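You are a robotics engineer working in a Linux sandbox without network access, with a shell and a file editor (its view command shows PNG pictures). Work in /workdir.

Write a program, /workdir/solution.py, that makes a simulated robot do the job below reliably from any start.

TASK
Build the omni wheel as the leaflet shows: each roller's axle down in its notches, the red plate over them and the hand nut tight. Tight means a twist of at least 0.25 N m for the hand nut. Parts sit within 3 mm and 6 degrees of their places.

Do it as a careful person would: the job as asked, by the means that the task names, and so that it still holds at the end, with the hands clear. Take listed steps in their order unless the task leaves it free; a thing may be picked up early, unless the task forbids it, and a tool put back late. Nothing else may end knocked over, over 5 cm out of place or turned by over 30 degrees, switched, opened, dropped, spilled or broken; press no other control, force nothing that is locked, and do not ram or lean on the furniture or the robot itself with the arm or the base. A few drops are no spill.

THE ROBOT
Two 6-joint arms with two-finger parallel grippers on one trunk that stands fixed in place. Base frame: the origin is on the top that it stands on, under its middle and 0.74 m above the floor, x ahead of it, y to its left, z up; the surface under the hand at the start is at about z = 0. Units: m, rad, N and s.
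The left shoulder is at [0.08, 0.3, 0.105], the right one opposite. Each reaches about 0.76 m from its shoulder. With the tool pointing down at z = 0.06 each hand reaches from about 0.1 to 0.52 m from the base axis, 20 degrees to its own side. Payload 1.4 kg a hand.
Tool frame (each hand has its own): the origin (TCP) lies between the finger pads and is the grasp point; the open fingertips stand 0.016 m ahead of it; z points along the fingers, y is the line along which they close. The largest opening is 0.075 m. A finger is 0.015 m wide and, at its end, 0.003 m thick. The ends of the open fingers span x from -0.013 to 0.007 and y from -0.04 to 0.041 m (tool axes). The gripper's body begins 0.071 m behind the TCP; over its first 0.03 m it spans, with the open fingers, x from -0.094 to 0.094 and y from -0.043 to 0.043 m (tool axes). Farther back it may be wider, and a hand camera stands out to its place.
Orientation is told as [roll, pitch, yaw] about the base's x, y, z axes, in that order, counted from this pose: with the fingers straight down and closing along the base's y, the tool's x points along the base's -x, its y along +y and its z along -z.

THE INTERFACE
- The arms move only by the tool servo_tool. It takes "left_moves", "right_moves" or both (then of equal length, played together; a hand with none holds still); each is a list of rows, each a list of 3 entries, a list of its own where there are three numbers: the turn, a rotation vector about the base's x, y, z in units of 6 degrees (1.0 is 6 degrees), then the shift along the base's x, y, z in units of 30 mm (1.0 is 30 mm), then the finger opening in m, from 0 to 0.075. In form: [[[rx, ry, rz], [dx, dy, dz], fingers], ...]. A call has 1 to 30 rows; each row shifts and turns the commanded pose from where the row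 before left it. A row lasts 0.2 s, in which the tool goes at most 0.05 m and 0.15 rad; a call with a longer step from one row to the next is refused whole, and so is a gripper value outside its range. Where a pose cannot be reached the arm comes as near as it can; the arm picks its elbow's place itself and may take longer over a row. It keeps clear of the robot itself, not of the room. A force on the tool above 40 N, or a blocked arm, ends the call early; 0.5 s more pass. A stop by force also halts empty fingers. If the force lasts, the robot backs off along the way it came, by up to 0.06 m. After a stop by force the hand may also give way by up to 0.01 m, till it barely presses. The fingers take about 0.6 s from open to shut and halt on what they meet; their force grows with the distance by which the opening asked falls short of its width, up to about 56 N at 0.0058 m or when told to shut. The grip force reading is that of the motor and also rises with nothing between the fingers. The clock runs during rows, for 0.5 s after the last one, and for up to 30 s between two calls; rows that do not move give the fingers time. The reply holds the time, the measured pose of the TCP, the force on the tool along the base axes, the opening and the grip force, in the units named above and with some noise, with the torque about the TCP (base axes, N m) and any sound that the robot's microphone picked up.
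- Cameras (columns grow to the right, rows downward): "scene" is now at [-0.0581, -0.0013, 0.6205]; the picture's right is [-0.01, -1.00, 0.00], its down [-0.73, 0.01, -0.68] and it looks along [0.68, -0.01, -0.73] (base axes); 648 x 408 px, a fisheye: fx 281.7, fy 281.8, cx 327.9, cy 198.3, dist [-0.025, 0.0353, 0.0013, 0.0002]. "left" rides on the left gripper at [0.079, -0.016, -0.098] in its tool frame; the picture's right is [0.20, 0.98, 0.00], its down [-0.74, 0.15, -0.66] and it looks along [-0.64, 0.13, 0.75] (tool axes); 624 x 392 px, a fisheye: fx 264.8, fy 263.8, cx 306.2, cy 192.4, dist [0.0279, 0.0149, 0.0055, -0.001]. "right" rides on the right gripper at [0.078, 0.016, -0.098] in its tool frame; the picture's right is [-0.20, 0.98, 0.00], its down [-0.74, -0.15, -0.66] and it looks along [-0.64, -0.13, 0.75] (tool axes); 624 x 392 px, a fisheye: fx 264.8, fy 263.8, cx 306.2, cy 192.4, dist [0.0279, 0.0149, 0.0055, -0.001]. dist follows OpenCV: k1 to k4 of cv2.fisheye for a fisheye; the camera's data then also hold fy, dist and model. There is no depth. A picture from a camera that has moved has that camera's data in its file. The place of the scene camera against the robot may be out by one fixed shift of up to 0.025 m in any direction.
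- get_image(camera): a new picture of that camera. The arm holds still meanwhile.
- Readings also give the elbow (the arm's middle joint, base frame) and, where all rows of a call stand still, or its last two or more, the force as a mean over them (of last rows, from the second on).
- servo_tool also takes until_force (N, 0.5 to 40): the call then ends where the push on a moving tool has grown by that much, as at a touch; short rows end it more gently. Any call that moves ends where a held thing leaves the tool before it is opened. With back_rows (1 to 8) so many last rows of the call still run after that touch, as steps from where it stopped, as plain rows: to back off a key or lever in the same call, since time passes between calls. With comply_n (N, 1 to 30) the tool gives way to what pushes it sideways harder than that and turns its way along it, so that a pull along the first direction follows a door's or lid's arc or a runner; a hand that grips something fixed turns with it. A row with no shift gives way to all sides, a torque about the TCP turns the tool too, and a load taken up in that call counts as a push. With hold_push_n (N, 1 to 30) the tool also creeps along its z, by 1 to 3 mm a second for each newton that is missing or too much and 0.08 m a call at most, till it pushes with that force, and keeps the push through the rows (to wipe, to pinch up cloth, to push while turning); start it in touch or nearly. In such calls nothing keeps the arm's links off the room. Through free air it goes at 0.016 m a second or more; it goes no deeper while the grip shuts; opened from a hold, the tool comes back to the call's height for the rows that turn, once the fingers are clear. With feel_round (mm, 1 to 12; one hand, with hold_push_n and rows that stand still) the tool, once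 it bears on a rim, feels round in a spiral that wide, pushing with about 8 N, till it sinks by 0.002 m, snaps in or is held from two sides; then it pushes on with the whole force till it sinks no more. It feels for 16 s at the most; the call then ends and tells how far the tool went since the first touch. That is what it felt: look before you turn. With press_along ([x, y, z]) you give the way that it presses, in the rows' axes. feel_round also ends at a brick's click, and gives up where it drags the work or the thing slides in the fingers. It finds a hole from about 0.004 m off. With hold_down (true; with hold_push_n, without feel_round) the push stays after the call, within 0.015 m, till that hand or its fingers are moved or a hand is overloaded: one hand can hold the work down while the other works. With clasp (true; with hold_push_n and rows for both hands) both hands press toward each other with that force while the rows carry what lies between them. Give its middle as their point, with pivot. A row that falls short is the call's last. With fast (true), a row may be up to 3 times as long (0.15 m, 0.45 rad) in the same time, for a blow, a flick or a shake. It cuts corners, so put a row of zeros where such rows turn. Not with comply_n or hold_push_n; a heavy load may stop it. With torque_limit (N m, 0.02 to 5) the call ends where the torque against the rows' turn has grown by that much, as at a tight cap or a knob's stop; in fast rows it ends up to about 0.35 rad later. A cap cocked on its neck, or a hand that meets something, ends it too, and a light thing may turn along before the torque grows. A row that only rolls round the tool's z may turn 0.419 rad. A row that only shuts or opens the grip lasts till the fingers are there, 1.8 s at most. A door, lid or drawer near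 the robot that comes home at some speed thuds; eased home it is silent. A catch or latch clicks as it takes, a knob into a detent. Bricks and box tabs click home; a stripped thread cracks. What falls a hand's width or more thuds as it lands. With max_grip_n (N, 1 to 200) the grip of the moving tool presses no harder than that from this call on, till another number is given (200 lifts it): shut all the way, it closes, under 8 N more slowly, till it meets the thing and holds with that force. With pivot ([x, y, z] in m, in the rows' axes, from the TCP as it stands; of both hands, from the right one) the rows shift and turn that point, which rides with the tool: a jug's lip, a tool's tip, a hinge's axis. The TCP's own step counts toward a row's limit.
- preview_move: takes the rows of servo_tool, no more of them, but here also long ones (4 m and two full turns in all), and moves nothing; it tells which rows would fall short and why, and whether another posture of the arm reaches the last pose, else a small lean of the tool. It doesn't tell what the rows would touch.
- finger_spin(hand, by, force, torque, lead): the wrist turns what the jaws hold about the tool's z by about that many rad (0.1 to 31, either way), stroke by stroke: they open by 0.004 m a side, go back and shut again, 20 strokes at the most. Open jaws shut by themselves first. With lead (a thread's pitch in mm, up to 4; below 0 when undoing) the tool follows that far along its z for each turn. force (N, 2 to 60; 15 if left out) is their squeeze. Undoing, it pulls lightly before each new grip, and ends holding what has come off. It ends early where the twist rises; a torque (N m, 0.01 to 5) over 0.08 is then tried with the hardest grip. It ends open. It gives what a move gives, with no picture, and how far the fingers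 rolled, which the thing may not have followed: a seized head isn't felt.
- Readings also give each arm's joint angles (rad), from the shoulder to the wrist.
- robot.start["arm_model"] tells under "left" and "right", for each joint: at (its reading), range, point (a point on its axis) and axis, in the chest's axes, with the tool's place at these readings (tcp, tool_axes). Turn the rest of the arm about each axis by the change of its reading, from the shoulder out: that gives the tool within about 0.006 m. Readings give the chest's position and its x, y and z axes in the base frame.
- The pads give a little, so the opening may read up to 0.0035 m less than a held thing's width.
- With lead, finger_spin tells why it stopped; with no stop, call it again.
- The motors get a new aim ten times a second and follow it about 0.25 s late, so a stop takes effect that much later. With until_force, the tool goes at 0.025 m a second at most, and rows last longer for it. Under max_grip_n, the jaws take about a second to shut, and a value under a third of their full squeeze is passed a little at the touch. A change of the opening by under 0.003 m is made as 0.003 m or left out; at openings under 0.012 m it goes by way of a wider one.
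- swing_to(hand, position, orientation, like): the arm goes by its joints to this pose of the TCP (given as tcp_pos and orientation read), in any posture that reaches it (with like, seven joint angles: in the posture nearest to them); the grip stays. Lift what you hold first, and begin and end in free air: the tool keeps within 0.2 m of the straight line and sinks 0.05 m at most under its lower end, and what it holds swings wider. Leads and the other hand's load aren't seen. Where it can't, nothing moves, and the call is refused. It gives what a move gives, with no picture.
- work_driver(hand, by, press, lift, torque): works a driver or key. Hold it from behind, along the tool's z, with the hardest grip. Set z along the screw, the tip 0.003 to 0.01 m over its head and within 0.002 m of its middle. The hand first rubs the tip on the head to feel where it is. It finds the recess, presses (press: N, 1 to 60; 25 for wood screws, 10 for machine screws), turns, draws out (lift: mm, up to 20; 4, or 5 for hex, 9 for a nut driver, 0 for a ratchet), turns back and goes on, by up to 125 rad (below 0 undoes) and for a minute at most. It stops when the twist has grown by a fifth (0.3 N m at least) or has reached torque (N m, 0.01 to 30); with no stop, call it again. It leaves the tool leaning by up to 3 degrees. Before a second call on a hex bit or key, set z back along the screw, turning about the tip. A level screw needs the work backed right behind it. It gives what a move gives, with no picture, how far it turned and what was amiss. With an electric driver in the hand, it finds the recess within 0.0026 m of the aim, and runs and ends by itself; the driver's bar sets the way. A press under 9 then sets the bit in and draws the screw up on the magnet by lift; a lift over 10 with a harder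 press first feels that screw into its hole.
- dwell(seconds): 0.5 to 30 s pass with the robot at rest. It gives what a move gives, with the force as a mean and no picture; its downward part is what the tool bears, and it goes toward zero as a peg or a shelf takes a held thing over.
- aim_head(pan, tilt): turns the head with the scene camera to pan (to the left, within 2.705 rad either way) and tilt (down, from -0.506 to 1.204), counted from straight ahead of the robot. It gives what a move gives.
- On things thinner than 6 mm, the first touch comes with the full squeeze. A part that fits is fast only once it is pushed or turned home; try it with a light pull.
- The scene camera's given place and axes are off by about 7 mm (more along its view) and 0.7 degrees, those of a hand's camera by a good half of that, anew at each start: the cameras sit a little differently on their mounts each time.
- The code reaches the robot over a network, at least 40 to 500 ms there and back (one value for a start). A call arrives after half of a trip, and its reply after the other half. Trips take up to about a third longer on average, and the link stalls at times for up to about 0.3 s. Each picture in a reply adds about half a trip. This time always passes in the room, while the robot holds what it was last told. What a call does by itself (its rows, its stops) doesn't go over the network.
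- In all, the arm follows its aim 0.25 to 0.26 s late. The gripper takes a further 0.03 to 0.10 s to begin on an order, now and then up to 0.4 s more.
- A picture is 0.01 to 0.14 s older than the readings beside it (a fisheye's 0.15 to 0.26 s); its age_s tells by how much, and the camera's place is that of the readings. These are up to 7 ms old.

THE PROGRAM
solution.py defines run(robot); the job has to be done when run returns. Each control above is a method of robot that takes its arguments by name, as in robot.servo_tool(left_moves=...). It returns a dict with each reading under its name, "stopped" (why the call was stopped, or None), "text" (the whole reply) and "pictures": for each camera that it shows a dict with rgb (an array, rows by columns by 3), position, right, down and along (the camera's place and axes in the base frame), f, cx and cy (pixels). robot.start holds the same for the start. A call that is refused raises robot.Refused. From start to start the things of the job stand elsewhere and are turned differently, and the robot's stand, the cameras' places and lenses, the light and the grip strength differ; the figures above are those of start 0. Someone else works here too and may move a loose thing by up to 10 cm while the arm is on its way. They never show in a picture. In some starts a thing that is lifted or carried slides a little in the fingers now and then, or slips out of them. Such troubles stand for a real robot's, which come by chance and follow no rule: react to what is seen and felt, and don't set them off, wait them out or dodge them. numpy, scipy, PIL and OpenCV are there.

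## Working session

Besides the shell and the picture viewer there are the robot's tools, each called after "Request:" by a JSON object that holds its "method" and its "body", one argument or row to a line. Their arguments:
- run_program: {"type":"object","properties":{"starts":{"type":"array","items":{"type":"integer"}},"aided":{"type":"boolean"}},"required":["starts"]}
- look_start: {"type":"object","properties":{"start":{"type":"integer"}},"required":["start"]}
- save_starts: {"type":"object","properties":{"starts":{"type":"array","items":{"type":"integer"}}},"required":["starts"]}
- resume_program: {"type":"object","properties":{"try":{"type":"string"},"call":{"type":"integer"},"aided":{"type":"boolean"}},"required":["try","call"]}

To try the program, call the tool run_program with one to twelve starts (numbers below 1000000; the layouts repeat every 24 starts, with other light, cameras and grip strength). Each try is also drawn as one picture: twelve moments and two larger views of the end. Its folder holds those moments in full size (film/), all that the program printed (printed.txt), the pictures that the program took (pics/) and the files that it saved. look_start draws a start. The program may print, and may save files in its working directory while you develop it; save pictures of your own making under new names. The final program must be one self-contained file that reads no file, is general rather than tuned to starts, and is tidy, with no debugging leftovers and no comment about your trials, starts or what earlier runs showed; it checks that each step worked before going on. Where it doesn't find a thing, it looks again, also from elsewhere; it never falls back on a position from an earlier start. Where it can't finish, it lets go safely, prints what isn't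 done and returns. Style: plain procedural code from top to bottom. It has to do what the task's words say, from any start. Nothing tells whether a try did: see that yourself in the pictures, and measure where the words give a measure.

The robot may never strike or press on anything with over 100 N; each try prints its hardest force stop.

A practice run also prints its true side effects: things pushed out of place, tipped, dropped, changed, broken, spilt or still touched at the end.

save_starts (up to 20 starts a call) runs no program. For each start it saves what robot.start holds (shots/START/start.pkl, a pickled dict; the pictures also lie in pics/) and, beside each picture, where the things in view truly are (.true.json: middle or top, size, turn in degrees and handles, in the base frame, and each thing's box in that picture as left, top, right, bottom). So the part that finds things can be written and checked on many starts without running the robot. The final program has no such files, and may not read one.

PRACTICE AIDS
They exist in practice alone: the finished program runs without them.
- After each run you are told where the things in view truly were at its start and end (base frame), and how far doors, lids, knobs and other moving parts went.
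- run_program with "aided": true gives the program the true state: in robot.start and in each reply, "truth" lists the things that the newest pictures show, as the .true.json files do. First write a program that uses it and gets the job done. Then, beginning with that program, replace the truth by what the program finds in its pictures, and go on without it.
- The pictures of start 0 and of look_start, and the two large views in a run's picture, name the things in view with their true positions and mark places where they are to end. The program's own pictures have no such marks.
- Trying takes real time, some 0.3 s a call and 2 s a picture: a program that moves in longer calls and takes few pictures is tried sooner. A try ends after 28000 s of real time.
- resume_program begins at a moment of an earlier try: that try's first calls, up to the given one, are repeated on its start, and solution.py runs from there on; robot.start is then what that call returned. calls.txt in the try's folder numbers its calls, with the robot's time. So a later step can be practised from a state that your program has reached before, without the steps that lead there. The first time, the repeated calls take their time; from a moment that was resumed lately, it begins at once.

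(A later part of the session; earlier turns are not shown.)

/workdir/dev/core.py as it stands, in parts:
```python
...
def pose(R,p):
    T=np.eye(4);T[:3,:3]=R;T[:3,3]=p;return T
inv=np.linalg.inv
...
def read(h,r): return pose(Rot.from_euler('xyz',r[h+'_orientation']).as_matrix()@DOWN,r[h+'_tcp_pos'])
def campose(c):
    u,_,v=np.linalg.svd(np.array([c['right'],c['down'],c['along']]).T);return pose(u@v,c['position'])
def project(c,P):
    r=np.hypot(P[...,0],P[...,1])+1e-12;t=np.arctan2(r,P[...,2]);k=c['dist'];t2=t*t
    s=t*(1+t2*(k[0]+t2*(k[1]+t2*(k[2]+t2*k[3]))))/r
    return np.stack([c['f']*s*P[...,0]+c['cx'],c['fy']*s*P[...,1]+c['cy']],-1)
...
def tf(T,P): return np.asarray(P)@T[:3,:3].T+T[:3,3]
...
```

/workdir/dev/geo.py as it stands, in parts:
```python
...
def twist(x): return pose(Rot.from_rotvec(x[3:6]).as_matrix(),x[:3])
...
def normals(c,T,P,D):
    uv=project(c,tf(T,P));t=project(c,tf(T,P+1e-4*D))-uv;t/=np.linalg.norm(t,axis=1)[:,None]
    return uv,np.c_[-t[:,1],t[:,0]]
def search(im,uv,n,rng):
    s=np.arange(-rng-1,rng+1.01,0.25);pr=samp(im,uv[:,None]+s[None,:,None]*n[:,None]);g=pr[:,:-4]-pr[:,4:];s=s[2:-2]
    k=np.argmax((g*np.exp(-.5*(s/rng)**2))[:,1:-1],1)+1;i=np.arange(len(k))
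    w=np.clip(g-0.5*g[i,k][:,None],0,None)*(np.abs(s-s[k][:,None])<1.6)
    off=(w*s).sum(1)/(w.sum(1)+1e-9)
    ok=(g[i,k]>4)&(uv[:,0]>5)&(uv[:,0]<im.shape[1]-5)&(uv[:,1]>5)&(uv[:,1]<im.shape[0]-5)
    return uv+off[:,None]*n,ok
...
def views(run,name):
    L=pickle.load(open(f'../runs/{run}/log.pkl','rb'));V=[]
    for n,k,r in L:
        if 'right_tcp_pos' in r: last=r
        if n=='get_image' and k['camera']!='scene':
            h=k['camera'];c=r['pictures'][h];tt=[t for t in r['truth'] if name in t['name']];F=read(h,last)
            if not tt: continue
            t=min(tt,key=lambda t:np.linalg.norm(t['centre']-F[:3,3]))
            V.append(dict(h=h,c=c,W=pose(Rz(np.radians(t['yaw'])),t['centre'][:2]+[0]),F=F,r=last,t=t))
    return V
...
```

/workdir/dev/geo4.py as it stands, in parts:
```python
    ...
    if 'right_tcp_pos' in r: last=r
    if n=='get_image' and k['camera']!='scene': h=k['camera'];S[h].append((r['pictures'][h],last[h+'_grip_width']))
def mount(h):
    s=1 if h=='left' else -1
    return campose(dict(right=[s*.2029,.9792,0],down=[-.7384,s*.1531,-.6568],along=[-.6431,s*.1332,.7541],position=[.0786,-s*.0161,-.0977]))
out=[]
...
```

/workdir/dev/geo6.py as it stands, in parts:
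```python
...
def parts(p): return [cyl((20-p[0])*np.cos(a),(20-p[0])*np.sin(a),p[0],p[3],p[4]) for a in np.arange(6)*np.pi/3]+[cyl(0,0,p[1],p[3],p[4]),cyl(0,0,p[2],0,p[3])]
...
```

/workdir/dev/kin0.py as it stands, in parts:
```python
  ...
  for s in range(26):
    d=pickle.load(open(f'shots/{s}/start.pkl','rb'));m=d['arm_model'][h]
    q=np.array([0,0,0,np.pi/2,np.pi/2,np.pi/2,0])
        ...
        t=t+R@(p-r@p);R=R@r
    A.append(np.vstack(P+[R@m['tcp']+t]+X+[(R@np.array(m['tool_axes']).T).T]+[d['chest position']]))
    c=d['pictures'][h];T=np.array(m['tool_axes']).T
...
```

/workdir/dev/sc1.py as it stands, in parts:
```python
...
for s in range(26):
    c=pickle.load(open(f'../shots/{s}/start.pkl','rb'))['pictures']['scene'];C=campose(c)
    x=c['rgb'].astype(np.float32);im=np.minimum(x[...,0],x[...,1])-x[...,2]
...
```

View /workdir/dev/m.png

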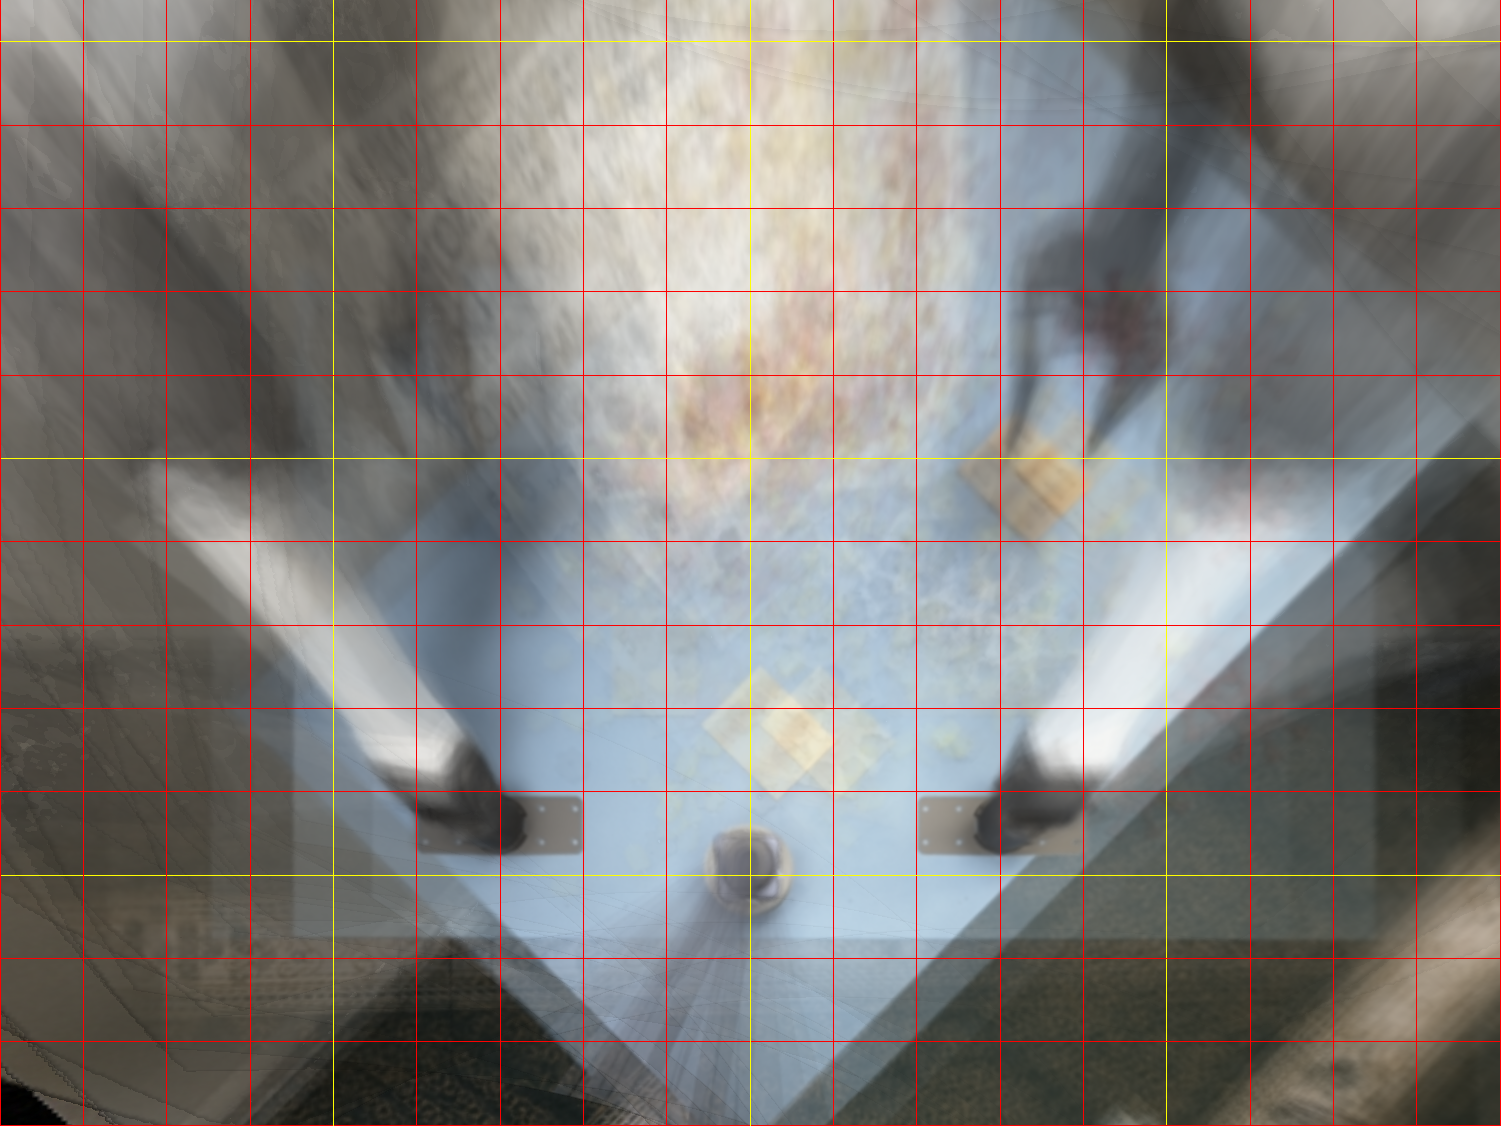

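```bash
cd /workdir/dev; cat > col.py <<'E'
from geo import *
H={k:np.zeros((256,256)) for k in ('scene','hand','scene2','hand2')};F=[]
for s in range(26):
    d=pickle.load(open(f'../shots/{s}/start.pkl','rb'))
    for n,c in d['pictures'].items():
        x=cv2.GaussianBlur(c['rgb'].astype(np.float32),(0,0),.7);r,g,b=x.transpose(2,0,1);m=x.max(2)+1;k='scene' if n=='scene' else 'hand'
        H[k]+=np.histogram2d(((g-b)/m).ravel(),m.ravel(),256,[[-.3,.9],[0,256]])[0]
        H[k+'2']+=np.histogram2d(((g-b)/m)[m>40],((r-g)/m)[m>40],256,[[-.3,.9],[-.3,.9]])[0]
        if n!='scene':
            a=d['arm_model'][n];u,_,v=np.linalg.svd(np.array(a['tool_axes']).T);x=c['rgb'].astype(np.float32)
            F.append(dict(c=c,h=n,w=d[n+'_grip_width'],T=inv(campose(c))@pose(u@v,np.array(a['tcp'])+[0,0,.105]),im=x.min(2)-1.5*x.max(2),x=np.zeros(6)))
ims=[]
for k in H:
    im=cv2.resize(cv2.applyColorMap(np.clip(np.log1p(H[k][::-1])*30,0,255).astype(np.uint8),cv2.COLORMAP_JET),(384,384))
    for t in range(-2,9): y=int(384-(t/10+.3)/1.2*384);cv2.putText(im,f'-{t/10}',(0,y+4),0,.35,(255,255,255));cv2.putText(im,f'{t}',(381-y,380),0,.35,(255,255,255))
    ims.append(im)
cv2.imwrite('m.png',np.hstack(ims))
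Z=np.array([12,8,4,0,-4,-8,-12,-16,-20,-25,-30,-35,-40,-45]);ZI=np.array([12,8,4,0,-4,-8,-12,-16]);XI=np.interp(ZI,[-20,14],[-36,-3.5])
def fing(p,w):
    t=p[:14];yi=p[14:22];P=np.vstack([np.c_[Z*0+7,t,Z],np.c_[XI,yi,ZI],[[7,1.2,p[22]]]*3])
    D=np.vstack([np.gradient(P[:14],axis=0),-np.gradient(P[14:22],axis=0),[[0,1,0]]*3]);D/=np.linalg.norm(D,axis=1)[:,None];P=P/1000+[0,w/2,0]
    return np.vstack([P,P*[1,-1,1]]),-np.vstack([D,D*[-1,1,-1]])
p=np.r_[np.interp(Z,[-45,-8,16],[21,6,2.5]),ZI*0,16.]
for it in range(10):
    A=[];b=[];rg=[14,10,6,3,2,2,2,2,2,2][it]
    for v in F:
        P,D=fing(p,v['w']);uv,n=normals(v['c'],v['T']@twist(v['x']),P,D);m,ok=search(v['im'],uv,n,rg)
        f=lambda x:np.r_[((project(v['c'],tf(v['T']@twist(x[:6]),fing(p+x[6:],v['w'])[0]))-m)*n).sum(1)[ok],x[3:6]/.008*.3]
        v['x']=least_squares(lambda x:f(np.r_[x,p*0]),v['x'],loss='cauchy',f_scale=rg/5,x_scale=[.001]*3+[.02]*3).x;x0=np.r_[v['x'],p*0]
        r=f(x0);w=1/np.sqrt(1+(r/.4)**2);v['e']=np.median(abs(r));J=np.array([(f(x0+e*1e-6)-r)/1e-6 for e in np.eye(29)]).T*w[:,None];N=np.eye(len(r))-J[:,:6]@np.linalg.pinv(J[:,:6]);A.append(N@J[:,6:]);b.append(N@(r*w))
    G=np.zeros((2,23));G[0,22]=100;G[1,14:18]=30;A+=[G,np.eye(23)*.3];b+=[G@p-[1600,0],p*0]
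    if it>1: p-=np.linalg.lstsq(np.vstack(A),np.hstack(b))[0]
print(p,np.hstack(b).std(),np.array([v['e'] for v in F]))
for h in('left','right'): X=np.array([v['x'] for v in F if v['h']==h])*1000;print(X.mean(0),X.std(0),abs(X).max(0))
print(np.array([v['x'] for v in F[26:28]])*1000,F[26]['h'])
E
python3 col.py
```

```text
[ 3.84  4.56  5.31  6.03  6.75  7.49  8.56 10.2  11.9  14.02 16.12 18.26 20.35 22.47 -0.11 -0.05  0.01  0.15  0.44  0.72  1.02  1.33 16.  ] 0.14920679201207812 [0.09 0.1  0.16 0.12 0.07 0.11 0.1  0.09 0.09 0.15 0.07 0.1  0.07 0.13 0.17 0.12 0.09 0.11 0.09 0.13 0.07 0.1  0.09 0.11 0.11 0.1  0.1  0.1  0.09 0.1  0.08 0.17 0.15 0.12 0.12 0.12 0.07 0.14 0.07
 0.14 0.08 0.17 0.08 0.09 0.11 0.07 0.07 0.12 0.13 0.1  0.2  0.09]
[-2.03 -0.42 -1.    7.35  2.82  4.03] [3.75 2.55 3.89 4.55 4.34 4.87] [10.63  6.28  9.87 20.37 12.1  11.97]
[-1.06 -0.7   0.76 -3.9   3.52 -3.55] [3.4  3.   4.08 4.48 4.56 4.05] [ 9.43  7.57  8.12 14.68 14.92  8.48]
[[-0.24 -3.27  4.97 -7.63 -3.5  -8.41]
 [-0.09  1.23 -5.73  4.33 -2.73  6.5 ]] right
```

View /workdir/dev/m.png

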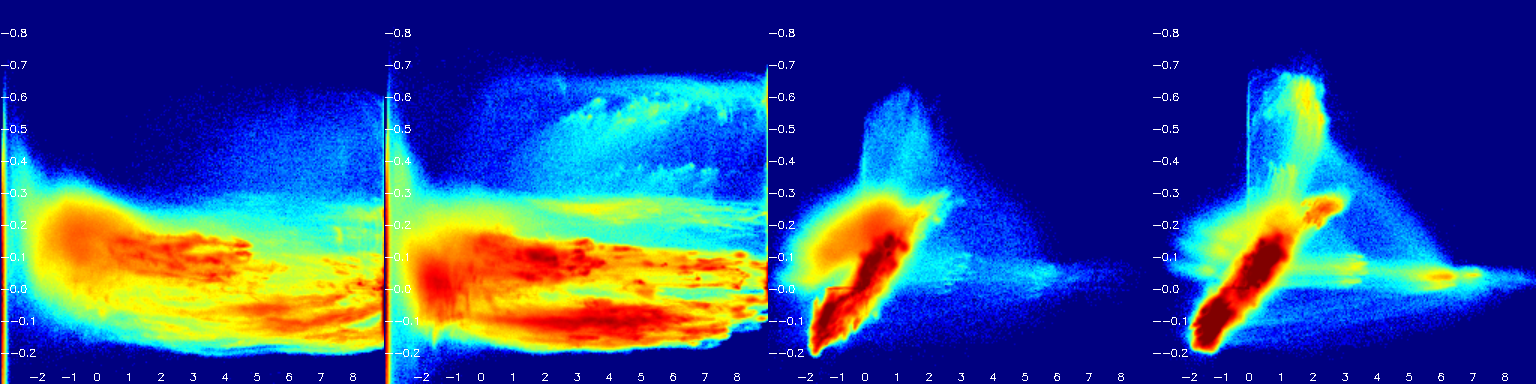

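```bash
mkdir -p /workdir/src; cd /workdir/src; cat > a_geometry.py <<'E'
"""Builds the omni wheel: eight rollers into the hub, the red plate over them, the hand nut tight.

The head camera tells roughly where things lie. The hand cameras measure them by fitting their
outlines, and each such measurement also corrects the arm's joint readings. Poses are 4 x 4
matrices in the base frame unless a name says otherwise; units are m, rad and N.
"""
import cv2
import numpy as np
from numpy.linalg import inv, norm
from scipy.ndimage import map_coordinates
from scipy.sparse.csgraph import dijkstra
from scipy.spatial.transform import Rotation

MM = 0.001
DEG = np.pi / 180
X, Y, Z = np.eye(3)

# The parts. A roller's frame is at its middle, with x along the axle; the others' at their foot.
ROLLER_RADIUS = 12 * MM
WHEEL_RADIUS = 66 * MM
HUB_TOP = 16.3 * MM
POST_TOP = 31.5 * MM
STUD_TOP = 52 * MM
SEAT_RADIUS = 57.9 * MM
SEAT_HEIGHT = 13.6 * MM
PLATE_TOP = 7.3 * MM
BOSS_TOP = 18 * MM
NUT_TOP = 18 * MM
THREAD_PITCH = 1.25 * MM
LEAFLET = np.array([0.21, 0.0965, 0.265])  # half its width, half its depth, its height
REST_HEIGHT = {"roller": ROLLER_RADIUS, "hub": 0, "plate": 0, "nut": 0}
RADIUS = {"roller": 22 * MM, "hub": WHEEL_RADIUS, "plate": WHEEL_RADIUS, "nut": 20 * MM}
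SYMMETRY = {"roller": 180 * DEG, "hub": 45 * DEG, "plate": 45 * DEG, "nut": 60 * DEG}

# The arms. Joints: base, shoulder, elbow, wrist pitch, wrist swing, roll.
DOWN = np.diag([-1.0, 1, -1])
WRIST_TO_TOOL = np.array([0.044, 0, 0.1663])
JOINT_LOW = np.array([-2.5, -1.45, -1.25, -3.0, -1.45, -2.0])
JOINT_HIGH = np.array([2.5, 2.0, 1.42, -0.07, 1.45, 2.0])
WIDE_OPEN = 0.075


# ---------------------------------------------------------------- poses and kinematics

def turn(axis, angle):
    """Rotation matrix, or one for each of several angles."""
    return Rotation.from_rotvec(np.multiply.outer(angle, axis)).as_matrix()


def pose(rotation=np.eye(3), at=(0, 0, 0)):
    """Pose matrix, or one for each of several rotations or places."""
    result = np.zeros(np.broadcast_shapes(np.shape(rotation)[:-2], np.shape(at)[:-1]) + (4, 4))
    result[..., :3, :3], result[..., :3, 3], result[..., 3, 3] = rotation, at, 1
    return result


def from_vector(vector):
    return pose(Rotation.from_rotvec(vector[3:]).as_matrix(), vector[:3])


def to_vector(frame):
    return np.r_[frame[:3, 3], Rotation.from_matrix(frame[:3, :3]).as_rotvec()]


def apply(frame, points):
    return np.asarray(points) @ frame[:3, :3].T + frame[:3, 3]


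def raised(frame, height):
    return pose(at=height * Z) @ frame


def heading(frame):
    return np.arctan2(frame[1, 0], frame[0, 0])


def wrap(angle, period):
    return (angle + period / 2) % period - period / 2


def unit(vectors):
    return vectors / (norm(vectors, axis=-1, keepdims=True) + 1e-12)


def difference(start, end):
    """The shift and the turn, along the base axes, that lead from one pose to another."""
    return end[:3, 3] - start[:3, 3], to_vector(end @ inv(start))[3:]


def combinations(*values):
    """Every combination of the given values, as one flat array for each."""
    return [grid.ravel() for grid in np.meshgrid(*values, indexing="ij")]


def link_frames(arm, joints):
    """The frames of upper arm, forearm, wrist and tool."""
    base, shoulder, elbow, pitch, swing, roll = np.transpose(joints)
    upper = pose(turn(Z, base), arm["base"]) @ pose(turn(Y, shoulder), (0.02, 0, 0.105))
    fore = upper @ pose(turn(Y, elbow), (0, 0, 0.264))
    wrist = fore @ pose(turn(Y, pitch), (0.245, 0, 0.06))
    hand = wrist @ pose(turn(X, swing) @ turn(Z, roll) @ DOWN, (0, 0, -0.074))
    return upper, fore, wrist, hand @ pose(at=WRIST_TO_TOOL)


def joints_for(arm, tool):
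    """The joint angles for one or several tool poses; not-a-number where out of reach."""
    x, y, z = np.transpose(tool[..., :3, 3] - tool[..., :3, :3] @ WRIST_TO_TOOL - arm["base"])
    base = np.arctan2(y, x)
    rest = turn(Z, -base) @ tool[..., :3, :3] @ DOWN
    lean = np.arctan2(rest[..., 0, 2], rest[..., 2, 2])
    swing = -np.arcsin(np.clip(rest[..., 1, 2], -1, 1))
    roll = np.arctan2(rest[..., 1, 0], rest[..., 1, 1])
    ahead, up = np.hypot(x, y) - 0.02 + 0.074 * np.sin(lean), z - 0.105 + 0.074 * np.cos(lean)
    upper, fore, span = 0.264, np.hypot(0.245, 0.06), np.hypot(ahead, up)
    with np.errstate(invalid="ignore"):
        shoulder = np.arctan2(ahead, up) - np.arccos((upper**2 + span**2 - fore**2) / (2 * upper * span))
        elbow = np.arccos((span**2 - upper**2 - fore**2) / (2 * upper * fore)) - np.arctan2(0.245, 0.06)
    return np.stack([base, shoulder, elbow, lean - shoulder - elbow, swing, roll], axis=-1)


# ---------------------------------------------------------------- shapes and their outlines
# A solid is a list of convex point clouds. An outline is a pair of arrays, points and tangents,
# that runs anticlockwise round the thing as the camera sees it.

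def prism(corners, low, high):
    return np.vstack([np.c_[corners, np.full(len(corners), z)] for z in (low, high)])


def circle(radius, centre=(0, 0)):
    angles = np.arange(48) * 7.5 * DEG
    return radius * np.c_[np.cos(angles), np.sin(angles)] + centre


def spoke_corners():
    """The corners of each of the eight spokes, from its root round its end and back to its root."""
    side = np.array([[31.0, 9.35, 0], [44.85, 15.45, 0], [64.2, 15.45, 0]]) * MM
    other_side = (side * (1, -1, 1))[::-1] @ turn(Z, 45 * DEG).T
    spoke = np.vstack([side, turn(Z, 22.5 * DEG) @ X * WHEEL_RADIUS, other_side])
    return [spoke @ turn(Z, k * 45 * DEG).T for k in range(8)]


def solid(kind):
    if kind == "roller":
        profile = [(x, 12 - 1.35 * (x / 13.7) ** 2) for x in np.linspace(-13.7, 13.7, 11)]
        profile += [(-15.2, 8.9), (15.2, 8.9)]
        return [np.vstack([np.c_[np.full(48, x), circle(radius)] for x, radius in profile]) * MM]
    if kind == "nut":
        lobes = [prism(circle(6 * MM, centre), 4.5 * MM, NUT_TOP) for centre in circle(14 * MM)[::8]]
        return lobes + [prism(circle(15 * MM), 0, NUT_TOP), prism(circle(16 * MM), 0, 4.5 * MM)]
    spokes = np.array(spoke_corners())[..., :2]
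    faces = [*spokes[:, [0, 1, 5, 6]], *spokes[:, 1:6], np.vstack(spokes[:, [0, 6]])]
    return [prism(face, 0, PLATE_TOP) for face in faces] + [prism(circle(20.5 * MM), 0, BOSS_TOP)]


def along_lines(lines, spacing):
    """The outline that follows some lines, each given by its corners."""
    points, tangents = [], []
    for corners in lines:
        corners = np.asarray(corners, float)
        steps = np.diff(corners, axis=0)
        way = np.r_[0, np.cumsum(norm(steps, axis=1))]
        stops = np.linspace(0, way[-1], max(3, round(way[-1] / spacing)))[1:-1]
        points.append(np.stack([np.interp(stops, way, column) for column in corners.T], axis=1))
        tangents.append(unit(steps)[np.searchsorted(way, stops) - 1])
    return np.vstack(points), np.vstack(tangents)


def silhouette(pieces, eye):
    """The outline of a solid as seen from a point in its own frame."""
    back = unit(eye)
    right = unit(np.cross(np.eye(3)[np.argmin(abs(back))], back))
    axes = np.array([right, np.cross(back, right), back])

    def flatten(points):
        local = (points - eye) @ axes.T
        return (400 - 4000 * norm(eye) * local[:, :2] / local[:, 2:]).astype(np.float32)

    cover, lines = np.zeros((800, 800), np.uint8), []
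    for piece in pieces:
        rim = piece[cv2.convexHull(flatten(piece), returnPoints=False)[:, 0]]
        cv2.fillConvexPoly(cover, np.int32(flatten(rim).round()), 1)
        lines.append(np.vstack([rim, rim[:1]]))
    points, tangents = along_lines(lines, 1.2 * MM)
    outside = points + 0.7 * MM * unit(np.cross(tangents, eye - points))
    free = sample(cover, flatten(outside)) < 0.5
    return points[free], tangents[free]


def outline_of(kind):
    """A function that gives a part's outline for a place of the eye. The hub's is that of its top."""
    if kind != "hub":
        pieces = solid(kind)
        return lambda eye: silhouette(pieces, eye)
    lines = []
    for a, b, c, tip, d, e, f in np.array(spoke_corners()) + HUB_TOP * Z:
        lines += [(a, b, (b + c) / 2), (c, tip, d), ((d + e) / 2, e, f), (f, turn(Z, 45 * DEG) @ a)]
    edges = along_lines(lines, 2 * MM)
    return lambda eye: edges


def finger_outline(opening):
    """The edges of the parted fingers that a hand camera sees against the table, in the tool frame."""
    finger = np.array([[7, 22.5, -45], [7, 7.9, -10.5], [7, 3.6, 13], [7, 2.4, 16], [7, 0, 16],
                       [-4.5, -0.1, 13], [-16.9, 0.15, 0], [-32.2, 1.3, -16]]) * MM + opening / 2 * Y
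    lines = [finger[:3], finger[3:5], finger[3:5], finger[5:]]
    return along_lines(lines + [line[::-1] * (1, -1, 1) for line in lines], 2.5 * MM)


E
cat > b_vision.py <<'E'
# ---------------------------------------------------------------- pictures

def stated_camera(picture):
    axes = np.transpose([picture["right"], picture["down"], picture["along"]])
    return pose(Rotation.from_matrix(axes).as_matrix(), picture["position"])


def prepare(picture, camera):
    """Adds colour masks to a picture, and for each kind of part a layer in which it is bright."""
    rgb = picture["rgb"].astype(np.float32)
    red, green, blue = cv2.split(rgb)
    low, high = np.minimum(np.minimum(red, green), blue), np.maximum(np.maximum(red, green), blue)
    view = dict(picture, camera=camera, hub=(low + red) / 2, roller=green - blue, warm=red - blue,
                plate=red - 1.25 * green + 0.25 * blue, nut=low - 1.5 * high)
    red, green, blue = cv2.split(cv2.GaussianBlur(rgb, (0, 0), 0.7))
    view["bright"] = high = np.maximum(np.maximum(red, green), blue)
    view["yellow"] = (green - blue > 0.31 * high + 5) & (red > 0.95 * green)
    view["red"] = (red - green > 0.3 * high + 4) & (green - blue < 0.18 * high)
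    view["blue"] = blue - red > 0.07 * high + 2
    view["hidden"] = np.zeros(high.shape, bool)
    return view


def project(view, points):
    """The pixels at which a fisheye picture shows some points."""
    x, y, z = np.moveaxis(apply(inv(view["camera"]), points), -1, 0)
    off_axis = np.hypot(x, y) + 1e-12
    angle = np.arctan2(off_axis, z)
    scale = angle * np.polyval([*view["dist"][::-1], 1], np.minimum(angle, 1.7) ** 2) / off_axis
    return np.stack([view["cx"] + view["f"] * scale * x, view["cy"] + view["fy"] * scale * y], axis=-1)


def on_plane(view, pixels, height):
    """The points at a given height that some pixels show."""
    flat = (np.asarray(pixels) - (view["cx"], view["cy"])) / (view["f"], view["fy"])
    angles = np.linspace(0, 1.7, 400)
    radii = angles * np.polyval([*view["dist"][::-1], 1], angles**2)
    angle = np.interp(norm(flat, axis=-1, keepdims=True), radii, angles)
    rays = np.concatenate([unit(flat) * np.sin(angle), np.cos(angle)], axis=-1) @ view["camera"][:3, :3].T
    eye = view["camera"][:3, 3]
    return eye + rays * (height - eye[2]) / np.minimum(rays[..., 2:], -1e-3)


def sample(layer, pixels, outside=0.0):
    places = np.reshape(pixels, (-1, 2)).T[::-1]
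    return map_coordinates(layer, places, float, order=1, cval=outside).reshape(np.shape(pixels)[:-1])


def blurred(layer, pixels):
    return cv2.GaussianBlur(np.float32(layer), (0, 0), pixels)


def grown(mask, pixels):
    return cv2.dilate(np.uint8(mask), cv2.getStructuringElement(cv2.MORPH_ELLIPSE, (2 * pixels + 1,) * 2)) > 0


def mask_of(view, frame, pieces):
    """The pixels that a solid covers."""
    mask = np.zeros(view["hidden"].shape, np.uint8)
    for piece in pieces:
        cv2.fillConvexPoly(mask, cv2.convexHull(np.int32(project(view, apply(frame, piece)).round())), 1)
    return mask > 0


def in_picture(view, frame, points, tangents):
    """An outline's pixels and its outward normals there."""
    pixels = project(view, apply(frame, points))
    ahead = unit(project(view, apply(frame, points + 1e-4 * tangents)) - pixels)
    return pixels, np.c_[-ahead[:, 1], ahead[:, 0]]


def find_edges(layer, pixels, normals, reach):
    """How far along each normal the layer falls most steeply, and by how much it falls there."""
    offsets = np.arange(-reach - 1, reach + 1.01, 0.25)
    profiles = sample(layer, pixels[:, None] + offsets[:, None] * normals[:, None], np.nan)
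    falls, offsets = np.nan_to_num(profiles[:, :-4] - profiles[:, 4:]), offsets[2:-2]
    best = np.argmax(falls * np.exp(-0.5 * (offsets / reach) ** 2), axis=1)
    steepest = falls[np.arange(len(best)), best]
    weights = np.maximum(falls - 0.5 * steepest[:, None], 0) * (abs(offsets - offsets[best, None]) < 1.6)
    return weights @ offsets / (weights.sum(axis=1) + 1e-9), steepest


def fit_outline(view, layer, outline, guess, spread, reaches=(5, 3, 2, 1.5, 1.5), ignore=False):
    """Moves a pose, by about the spread along and about its own axes, till its outline lies on edges.

    Gives the pose, its covariance, the share of the outline in sight, and how much of that fits.
    """
    frame, prior = guess, np.diag(1 / np.square(spread))
    for reach in reaches:
        points, tangents = outline(apply(inv(frame), view["camera"][:3, 3]))
        pixels, normals = in_picture(view, frame, points, tangents)
        offsets, falls = find_edges(view[layer], pixels, normals, reach)
        in_sight = sample(view["hidden"] | ignore, pixels, 1) == 0
        usable = in_sight * np.clip(falls / 4 - 0.5, 0, 1)
        slopes = np.stack([np.sum((project(view, apply(frame, points + 1e-5 * axis)) - pixels) * normals, axis=1)
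                           for axis in (X, Y, Z)], axis=1) / 1e-5
        slopes = np.c_[slopes, np.cross(points, slopes)]
        moved, step = to_vector(inv(guess) @ frame), np.zeros(6)
        for tolerance in reach / np.array([1, 2, 3, 4, 4]):
            weighted = slopes.T * usable / (1 + ((offsets - slopes @ step) / tolerance) ** 2) / tolerance**2
            covariance = inv(weighted @ slopes + prior)
            step = covariance @ (weighted @ offsets - prior @ moved)
        frame = frame @ from_vector(step)
    fitting = (usable > 0.3) & (abs(offsets - slopes @ step) < 0.7)
    return {"pose": frame, "covariance": covariance, "seen": in_sight.mean(),
            "fit": fitting.sum() / max(in_sight.sum(), 20)}


# ---------------------------------------------------------------- finding parts in a picture

def measure(view, kind, guess, reaches=(5, 3, 2, 1.5, 1.5)):
    """Fits a part that rests near a guessed pose. The head camera is too far to tell height and tilt."""
    height, tilt = (8 * MM, 4 * DEG) if view["close"] else (1 * MM, 0.3 * DEG)
    in_front = grown(view["yellow"] | view["red"], 2) if kind == "hub" else False
    spread = [20 * MM, 20 * MM, height, tilt, tilt, 20 * DEG]
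    return dict(fit_outline(view, kind, outline_of(kind), guess, spread, reaches, in_front), kind=kind)


def believable(thing):
    return thing["fit"] > 0.62 and thing["seen"] > (0.15 if thing["kind"] == "hub" else 0.4)


def table_grid(middle, half, step, height=0.0):
    offsets = np.arange(-half, half + step / 2, step)
    x, y = np.meshgrid(middle[0] + offsets, middle[1] + offsets, indexing="ij")
    return np.dstack([x, y, np.full_like(x, height)])


def find_spoked(view, kind, middle, half, foot=0.0):
    """Looks for the hub or the plate by the eightfold pattern of its spokes."""
    grid = table_grid(middle, half + WHEEL_RADIUS, 2 * MM, foot + (HUB_TOP if kind == "hub" else PLATE_TOP / 2))
    pixels = project(view, grid)
    known = np.float32(sample(view["hidden"] | grown(view["yellow"], 1), pixels, 1) == 0)
    plan = sample(view[kind], pixels) * known
    plan = np.tanh((plan - blurred(plan, 6) / (blurred(known, 6) + 1e-3)) / 15) * known
    x, y, _ = np.moveaxis(table_grid((0, 0), WHEEL_RADIUS, 2 * MM), -1, 0)
    pattern = np.exp(8j * np.arctan2(y, x)) * (abs(np.hypot(x, y) - 50 * MM) < 16 * MM)
    match = cv2.filter2D(plan, -1, pattern.real) + 1j * cv2.filter2D(plan, -1, pattern.imag)
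    match /= abs(pattern).sum()
    for _ in range(3):
        best = np.unravel_index(np.argmax(abs(match)), match.shape)
        if abs(match[best]) < 0.09:
            break
        guess = pose(turn(Z, np.angle(match[best]) / 8), [*grid[best][:2], foot])
        thing = measure(view, kind, guess, (9, 7, 5, 3, 2, 1.5) if view["close"] else (2, 1.5, 1.5))
        rim = project(view, apply(thing["pose"], prism(circle(26 * MM), PLATE_TOP, HUB_TOP)))
        if believable(thing) and (sample(view["red"], rim).mean() > 0.3) == (kind == "plate"):
            return thing
        match[norm(grid - grid[best], axis=-1) < 15 * MM] = 0
    return None


def find_small(view, kind):
    """All the rollers, or nuts, that a picture shows: blobs of their colour, size and outline."""
    mask = view["yellow"]
    if kind == "nut":
        size = 95 if view["close"] else 27
        surround = cv2.morphologyEx(view["bright"], cv2.MORPH_CLOSE, np.ones((size, size), np.uint8))
        mask = view["bright"] - 2.5 * blurred(view["warm"], 1) < 0.8 * surround
        mask &= abs(blurred(view["warm"], 1)) < 0.3 * view["bright"] + 3
        mask = grown(~grown(~mask, 2), 2)
    count, labels, stats, centres = cv2.connectedComponentsWithStats(np.uint8(mask & ~view["hidden"]))
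    cloud, eye, found = np.vstack(solid(kind)), view["camera"][:3, 3], []
    for label in range(1, count):
        middle = on_plane(view, centres[label], REST_HEIGHT[kind] + cloud[:, 2].mean())
        size = np.sqrt(stats[label, 4]) * norm(middle - eye) / view["f"] / (27 * MM if kind == "roller" else 34 * MM)
        if not 0.6 < size < 1.6 or norm(middle - eye) > (0.33 if view["close"] else 1.3):
            continue
        shape = np.cov(np.nonzero(labels == label)[::-1])
        guesses = pose(turn(Z, np.arange(0, SYMMETRY[kind], 15 * DEG)), [*middle[:2], REST_HEIGHT[kind]])
        misfits = []
        for guess in guesses:
            moments = cv2.moments(cv2.convexHull(np.float32(project(view, apply(guess, cloud)))))
            expected = np.array([moments[name] for name in ("mu20", "mu11", "mu11", "mu02")])
            misfits.append(norm(unit(expected) - unit(shape.ravel())))
        reaches = (6, 4, 3, 2, 1.5, 1.5) if view["close"] else (2, 1.5, 1.5)
        fits = [measure(view, kind, guesses[index], reaches) for index in np.argsort(misfits)[[0, 2]]]
        thing = max(fits, key=lambda fit: fit["fit"])
        if believable(thing):
            found.append(thing)
    return found


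def square_turn(view, thing):
    """The turn, 0 or 45 degrees, that lays a hub's or plate's x axis square to its post or hole."""
    squares = [(10 * MM, HUB_TOP), (7.5 * MM, POST_TOP)] if thing["kind"] == "hub" else [(10.1 * MM, BOSS_TOP)]
    corners = np.array([[1, 1], [-1, 1], [-1, -1], [1, -1], [1, 1]])
    edges = along_lines([np.c_[half * corners, np.full(5, height)] for half, height in squares], 1 * MM)
    contrasts = []
    for angle in (0, 45 * DEG):
        pixels, normals = in_picture(view, thing["pose"] @ pose(turn(Z, angle)), *edges)
        layer = view[thing["kind"]]
        contrasts.append(np.sqrt(abs(sample(layer, pixels + normals) - sample(layer, pixels - normals))).mean())
    print("square", thing["kind"], np.round(contrasts, 2))  #DBG
    return 45 * DEG * np.argmax(contrasts)


# ---------------------------------------------------------------- the room, from the head camera

def true_head_camera(view, bases):
    """The head camera's pose, corrected by the edges of the plates that the arms stand on."""
    eye = view["camera"][:3, 3]
    edge = np.array([[36, 45, 0], [36, 100, 0], [-36, 100, 0], [-36, 45, 0]]) * MM
    lines = [base - eye - np.sign(base[1]) * edge[k:k + 2] for base in bases for k in range(3)]
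    edges = along_lines(lines, 5 * MM)
    found = fit_outline(view, "warm", lambda _: edges, pose(at=eye), [20 * MM] * 3 + [0.4 * DEG] * 3,
                        (14, 10, 6, 3, 2, 1.5))
    return pose(at=eye) @ inv(found["pose"]) @ view["camera"] if found["fit"] > 0.5 else view["camera"]


def leaflet_points(across, up):
    """Points on the leaflet's printed side; across runs from -1 to 1 and up from 0 to 1."""
    return np.stack(np.broadcast_arrays(across, np.subtract(up, 1.0), up), axis=-1) * LEAFLET


def find_leaflet(view):
    """The pose of the leaflet: a white board with coloured print that stands on the blue table."""
    x, y, yaw = combinations(np.arange(0.2, 0.85, 0.02), np.arange(-0.55, 0.56, 0.02), np.arange(-170, -9, 5) * DEG)
    guesses = pose(turn(Z, yaw), np.c_[x, y, 0 * x])
    paper = view["hub"] + 2 * np.minimum(view["warm"], 0)
    view["paper"] = cv2.morphologyEx(paper, cv2.MORPH_CLOSE, np.ones((3, 3), np.uint8))
    paper, ink, table = blurred(view["paper"], 1.5) / 100, blurred(view["yellow"] | view["red"], 5), view["blue"]
    across, up = np.linspace(-0.9, 0.9, 6), np.linspace(0.1, 0.9, 4)

    def rim(side, foot):
        return np.vstack([leaflet_points(across, foot), leaflet_points(across, 1 - foot),
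                          leaflet_points(side, up), leaflet_points(-side, up)])

    def at(layer, points):
        return sample(layer, project(view, points @ guesses[:, :3, :3].transpose(0, 2, 1) + guesses[:, None, :3, 3]))

    score = 4 * at(ink, leaflet_points(*combinations([-0.6, -0.1, 0.3, 0.7], [0.25, 0.7]))).mean(axis=1)
    score += (at(table, leaflet_points(across, -0.08)) - at(table, leaflet_points(across, 0.08))).mean(axis=1)
    likely = np.argsort(-score)[:6000]
    guesses = guesses[likely]
    score = score[likely] + 3 * np.tanh(at(paper, rim(0.94, 0.04)) - at(paper, rim(1.1, -0.07))).mean(axis=1)
    edges = along_lines([leaflet_points([-1, 1, 1, -1, -1], [0, 0, 1, 1, 0])], 10 * MM)
    spread = [30 * MM, 30 * MM, 3 * MM, 0.4 * DEG, 0.4 * DEG, 10 * DEG]
    fits = [fit_outline(view, "paper", lambda _: edges, guess, spread, (8, 5, 3, 2, 2))
            for guess in guesses[np.argsort(-score)[:6]]]
    found = max(fits, key=lambda fit: fit["fit"])
    view["lf"] = found["fit"]  #DBG
    if found["fit"] < 0.4:
        return None
    return pose(turn(Z, heading(found["pose"])), found["pose"][:3, 3] * (1, 1, 0))


def leaflet_mask(view, leaflet):
    front = along_lines([leaflet_points([-1, 1, 1, -1, -1], [0, 0, 1, 1, 0])], 10 * MM)[0]
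    mask = np.zeros(view["hidden"].shape, np.uint8)
    cv2.fillPoly(mask, [np.int32(project(view, apply(leaflet, front)))], 1)
    return mask > 0


def find_table(view, leaflet):
    """The table's edges as outward normals and distances; the first is the one along the wall."""
    grid = table_grid((0.4, 0), 1.1, 5 * MM)
    blue = ~grown(sample(view["blue"], project(view, grid)) < 0.5, 2)
    _, labels, stats, _ = cv2.connectedComponentsWithStats(np.uint8(blue))
    points = grid[grown(blue & (stats[labels, 4] > 400), 2)]
    angle = cv2.minAreaRect(np.float32(points[:, :2]))[2] * DEG
    behind = heading(leaflet) + 90 * DEG
    normals = turn(Z, behind + wrap(angle - behind, 90 * DEG) + np.arange(4) * 90 * DEG) @ X
    return normals, (points @ normals.T).max(axis=0)


E
cd ../dev; cat > load.py <<'E'
import glob,pickle,time
exec(compile(''.join(open(f).read() for f in sorted(glob.glob('/workdir/src/[a-y]_*.py'))),'/workdir/dev/all.py','exec'))
open('/workdir/dev/all.py','w').write(''.join(open(f).read() for f in sorted(glob.glob('/workdir/src/[a-y]_*.py'))))
np.set_printoptions(precision=1,suppress=True,linewidth=200)
E
cat > t_scene.py <<'E'
from load import *
LY=pickle.load(open('layouts.pkl','rb'));B=[np.array([.06,.3,0]),np.array([.06,-.3,0])];EE=[];YE=[]
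for s in range(26):
    t0=time.time();c=pickle.load(open(f'../shots/{s}/start.pkl','rb'))['pictures']['scene'];v=prepare(c,stated_camera(c));v['close']=False
    v['camera']=true_head_camera(v,B);sh=(v['camera'][:3,3]-c['position'])*1000
    L=find_leaflet(v);t=[t for t in LY[s%24] if t['name']=='leaflet'][0]
    if L is None: print(s,'no leaflet',v['lf']);continue
    v['hidden']=leaflet_mask(v,L);n,d=find_table(v,L)
    th=find_small(v,'roller')+find_small(v,'nut')+[x for x in [find_spoked(v,k,(.35,0),.8) for k in('hub','plate')] if x]
    E=[];ex=[]
    for x in th:
        tt=min([t for t in LY[s%24] if t['name'].endswith(x['kind'])],key=lambda t:norm(t['centre']-x['pose'][:3,3]));e=(x['pose'][:3,3]-tt['centre'])[:2]*1000
        if norm(e)>40: ex.append((x['kind'],x['pose'][:2,3]*1000,round(x['fit'],2)))
        else:
            E.append((x['kind'][0],e,x['fit']));EE.append(e)
            if x['kind']=='roller': YE.append(wrap(heading(x['pose'])/DEG-tt['yaw'],180))
    print(s,sh,'leaf',(L[:2,3]-t['centre'][:2])*1000,round(heading(L)/DEG-t['yaw'],1),round(v['lf'],2),'tab',round(np.arctan2(n[0,1],n[0,0])/DEG),(d*100).round(),''.join(e[0] for e in E),np.mean([e[1] for e in E],0),round(min(e[2] for e in E),2),ex,round(time.time()-t0,1))
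print(np.mean(EE,0),np.std(EE,0),np.percentile(np.abs(YE),[50,90,99]))
E
python3 t_scene.py
```

```text
0 [ -1.8  14.  -12.8] leaf [7.6 2.1] 0.7 0.54 tab 0 [74. 55.  7. 77.] rrn [ 2.9 -1.2] 0.97 [('nut', array([1044.4,  135.2]), np.float64(0.76)), ('nut', array([1047.5,   60.8]), np.float64(0.91)), ('nut', array([1032. ,  247.3]), np.float64(0.73)), ('nut', array([-145.8,  560.1]), np.float64(0.73))] 0.7
1 [ -3.8   4.5 -12.5] leaf [-10.6   8.6] 0.3 0.43 tab 46 [ 53.  22.  28. 108.] rrrrrrrrnp [ 5.  -2.9] 0.88 [] 0.6
2 [ -6.8 -12.9 -16.6] leaf [-1.3  5.5] -0.4 0.53 tab 44 [60. 31. 26. 99.] rnp [-1.   1.6] 0.69 [] 0.6
3 [ -7.8  -2.3 -19.4] leaf [4.4 4.9] 0.7 0.54 tab 45 [ 60.  25.  23. 103.] rrrrrrrn [ 7.2 -2.2] 0.73 [] 0.7
4 [ -7.4   7.7 -16.9] leaf [-6.4 10.5] -0.4 0.54 tab 44 [ 60.  31.  26. 100.] n [-0.6  0.2] 0.95 [('nut', array([ 690.6, -724.5]), np.float64(0.65))] 0.7
5 [-5.2  2.5 -9.2] leaf [-12.3   9.1] -0.2 0.55 tab 45 [ 58.  30.  24. 106.] rrrrn [ 2.1 -0.9] 0.74 [('nut', array([996.4, 172. ]), np.float64(0.63))] 0.7
6 [-13.1  11.7 -18.3] leaf [-15.1   8.2] 0.4 0.43 tab 46 [ 58.  29.  24. 102.] rrrrrrrn [1.6 0.2] 0.72 [('nut', array([942.5, 237. ]), np.float64(0.68))] 0.6
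7 [-10.3   9.   -7.1] leaf [-7.2  4.8] 0.3 0.46 tab 45 [ 48.  21.  33. 100.] rrrrrnp [ 3.1 -0.9] 0.75 [] 0.7
8 [-17.   11.7 -15.3] leaf [1.7 4.7] 0.8 0.63 tab 0 [73. 46.  8. 87.] rrrnp [1.8 0.1] 0.95 [] 0.5
9 [-12.4  -9.2 -17.1] leaf [-13.    7.7] -0.0 0.46 tab 45 [ 59.  25.  23. 106.] rrrrrrrrn [4.9 0.4] 0.65 [] 0.7
10 [ -2.9  -2.3 -33.4] leaf [-12.1   7.4] 0.4 0.44 tab 46 [ 58.  29.  23. 102.] rrrrrrrn [ 3.8 -1.4] 0.8 [] 0.7
11 [  3.    0.  -26.3] leaf [-3.3  8.2] 0.1 0.45 tab 45 [ 54.  25.  29. 107.] rrrrrrrrn [ 3.1 -0.9] 0.71 [('nut', array([ 704.3, -731.1]), np.float64(0.67))] 0.7
12 [ -7.1  14.9 -22.9] leaf [-0.5  7.6] 0.5 0.59 tab 79 [132.  32. 103. 105.] rrrrrrrrp [ 8.  -3.7] 0.86 [('nut', array([ 467.9, -354.9]), np.float64(0.62))] 0.7
13 [-12.6  10.5  -3. ] leaf [8.9 2.8] 0.9 0.57 tab 0 [74. 65.  8. 66.] rrrrrrrnp [ 3.6 -0.3] 0.73 [] 0.6
14 [ 4.  10.4 -7.6] leaf [12.  11.5] -1.0 0.43 tab 45 [ 61.  12.  26. 106.] rrrrrrrn [11.2  0.1] 0.97 [] 0.6
15 [ -3.2  -2.5 -18.4] leaf [-7.6  9.9] 0.7 0.44 tab 45 [ 58.  30.  23. 101.] rrn [ 2.2 -1.4] 0.99 [] 0.6
16 [ -9.8   1.  -20. ] leaf [-5.1 10.9] 0.4 0.48 tab 44 [ 61.  31.  47. 105.] rrrrrrrnp [4.8 0.1] 0.85 [] 0.7
17 [-19.1   8.1 -15.2] leaf [-5.5  9.7] 0.2 0.42 tab 45 [ 55.  25.  28. 109.] rrrrrrrrnp [ 8.9 -6.1] 0.89 [('nut', array([957.5, 120.2]), np.float64(0.65))] 0.6
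18 [  9.3  13.3 -23.2] leaf [-4.8  6.1] 0.0 0.49 tab 45 [ 58.  30.  23. 100.] rrrrrrrrn [ 0.1 -0.8] 0.7 [('nut', array([ 342.6, -149.6]), np.float64(0.71))] 0.7
19 [-20.9  -4.4  -7.4] leaf [0.4 9.2] -0.0 0.57 tab 46 [ 59.  25.  23. 109.] rrrrrrrn [ 4.8 -0.7] 0.91 [] 0.6
20 [-14.3  -1.  -20.6] leaf [-6.8 10.1] 0.0 0.58 tab 46 [ 54.  32.  32. 113.] rrrrrrrrn [ 3.4 -1. ] 0.84 [('nut', array([962. ,  95.2]), np.float64(0.71))] 0.7
21 [-23.9   1.4  -8.6] leaf [ 9.1 -3.2] 0.0 0.63 tab 0 [74. 55.  9. 77.] rrrrrrnp [ 3.1 -0.4] 0.87 [] 0.5
22 [-8.  -5.4 -3.7] leaf [ 6.1 -2.9] 0.3 0.62 tab 0 [74. 55.  9. 76.] rrrrnp [ 1.9 -1.8] 0.78 [('nut', array([1047.1,   31.7]), np.float64(0.87)), ('nut', array([1044. ,   81.4]), np.float64(0.82)), ('nut', array([1035.2,  175.7]), np.float64(0.66)), ('nut', array([ 589.6, -333.3]), np.float64(0.66))] 0.6
23 no leaflet 0.39855072463768115
24 [ -0.9   1.3 -26.9] leaf [9.1 0.9] 0.1 0.57 tab 0 [74. 55.  8. 76.] rrrrrrrrn [3.2 0.6] 0.73 [] 0.6
25 [-14.6   0.4 -26.2] leaf [-8.6 11. ] 0.5 0.47 tab 46 [ 54.  25.  30. 110.] np [ 8.8 -3.9] 0.98 [('nut', array([860.6, 114.3]), np.float64(0.66))] 0.6
[ 4.3 -1.2] [4.4 3.1] [ 1.7  9.1 14.4]
```

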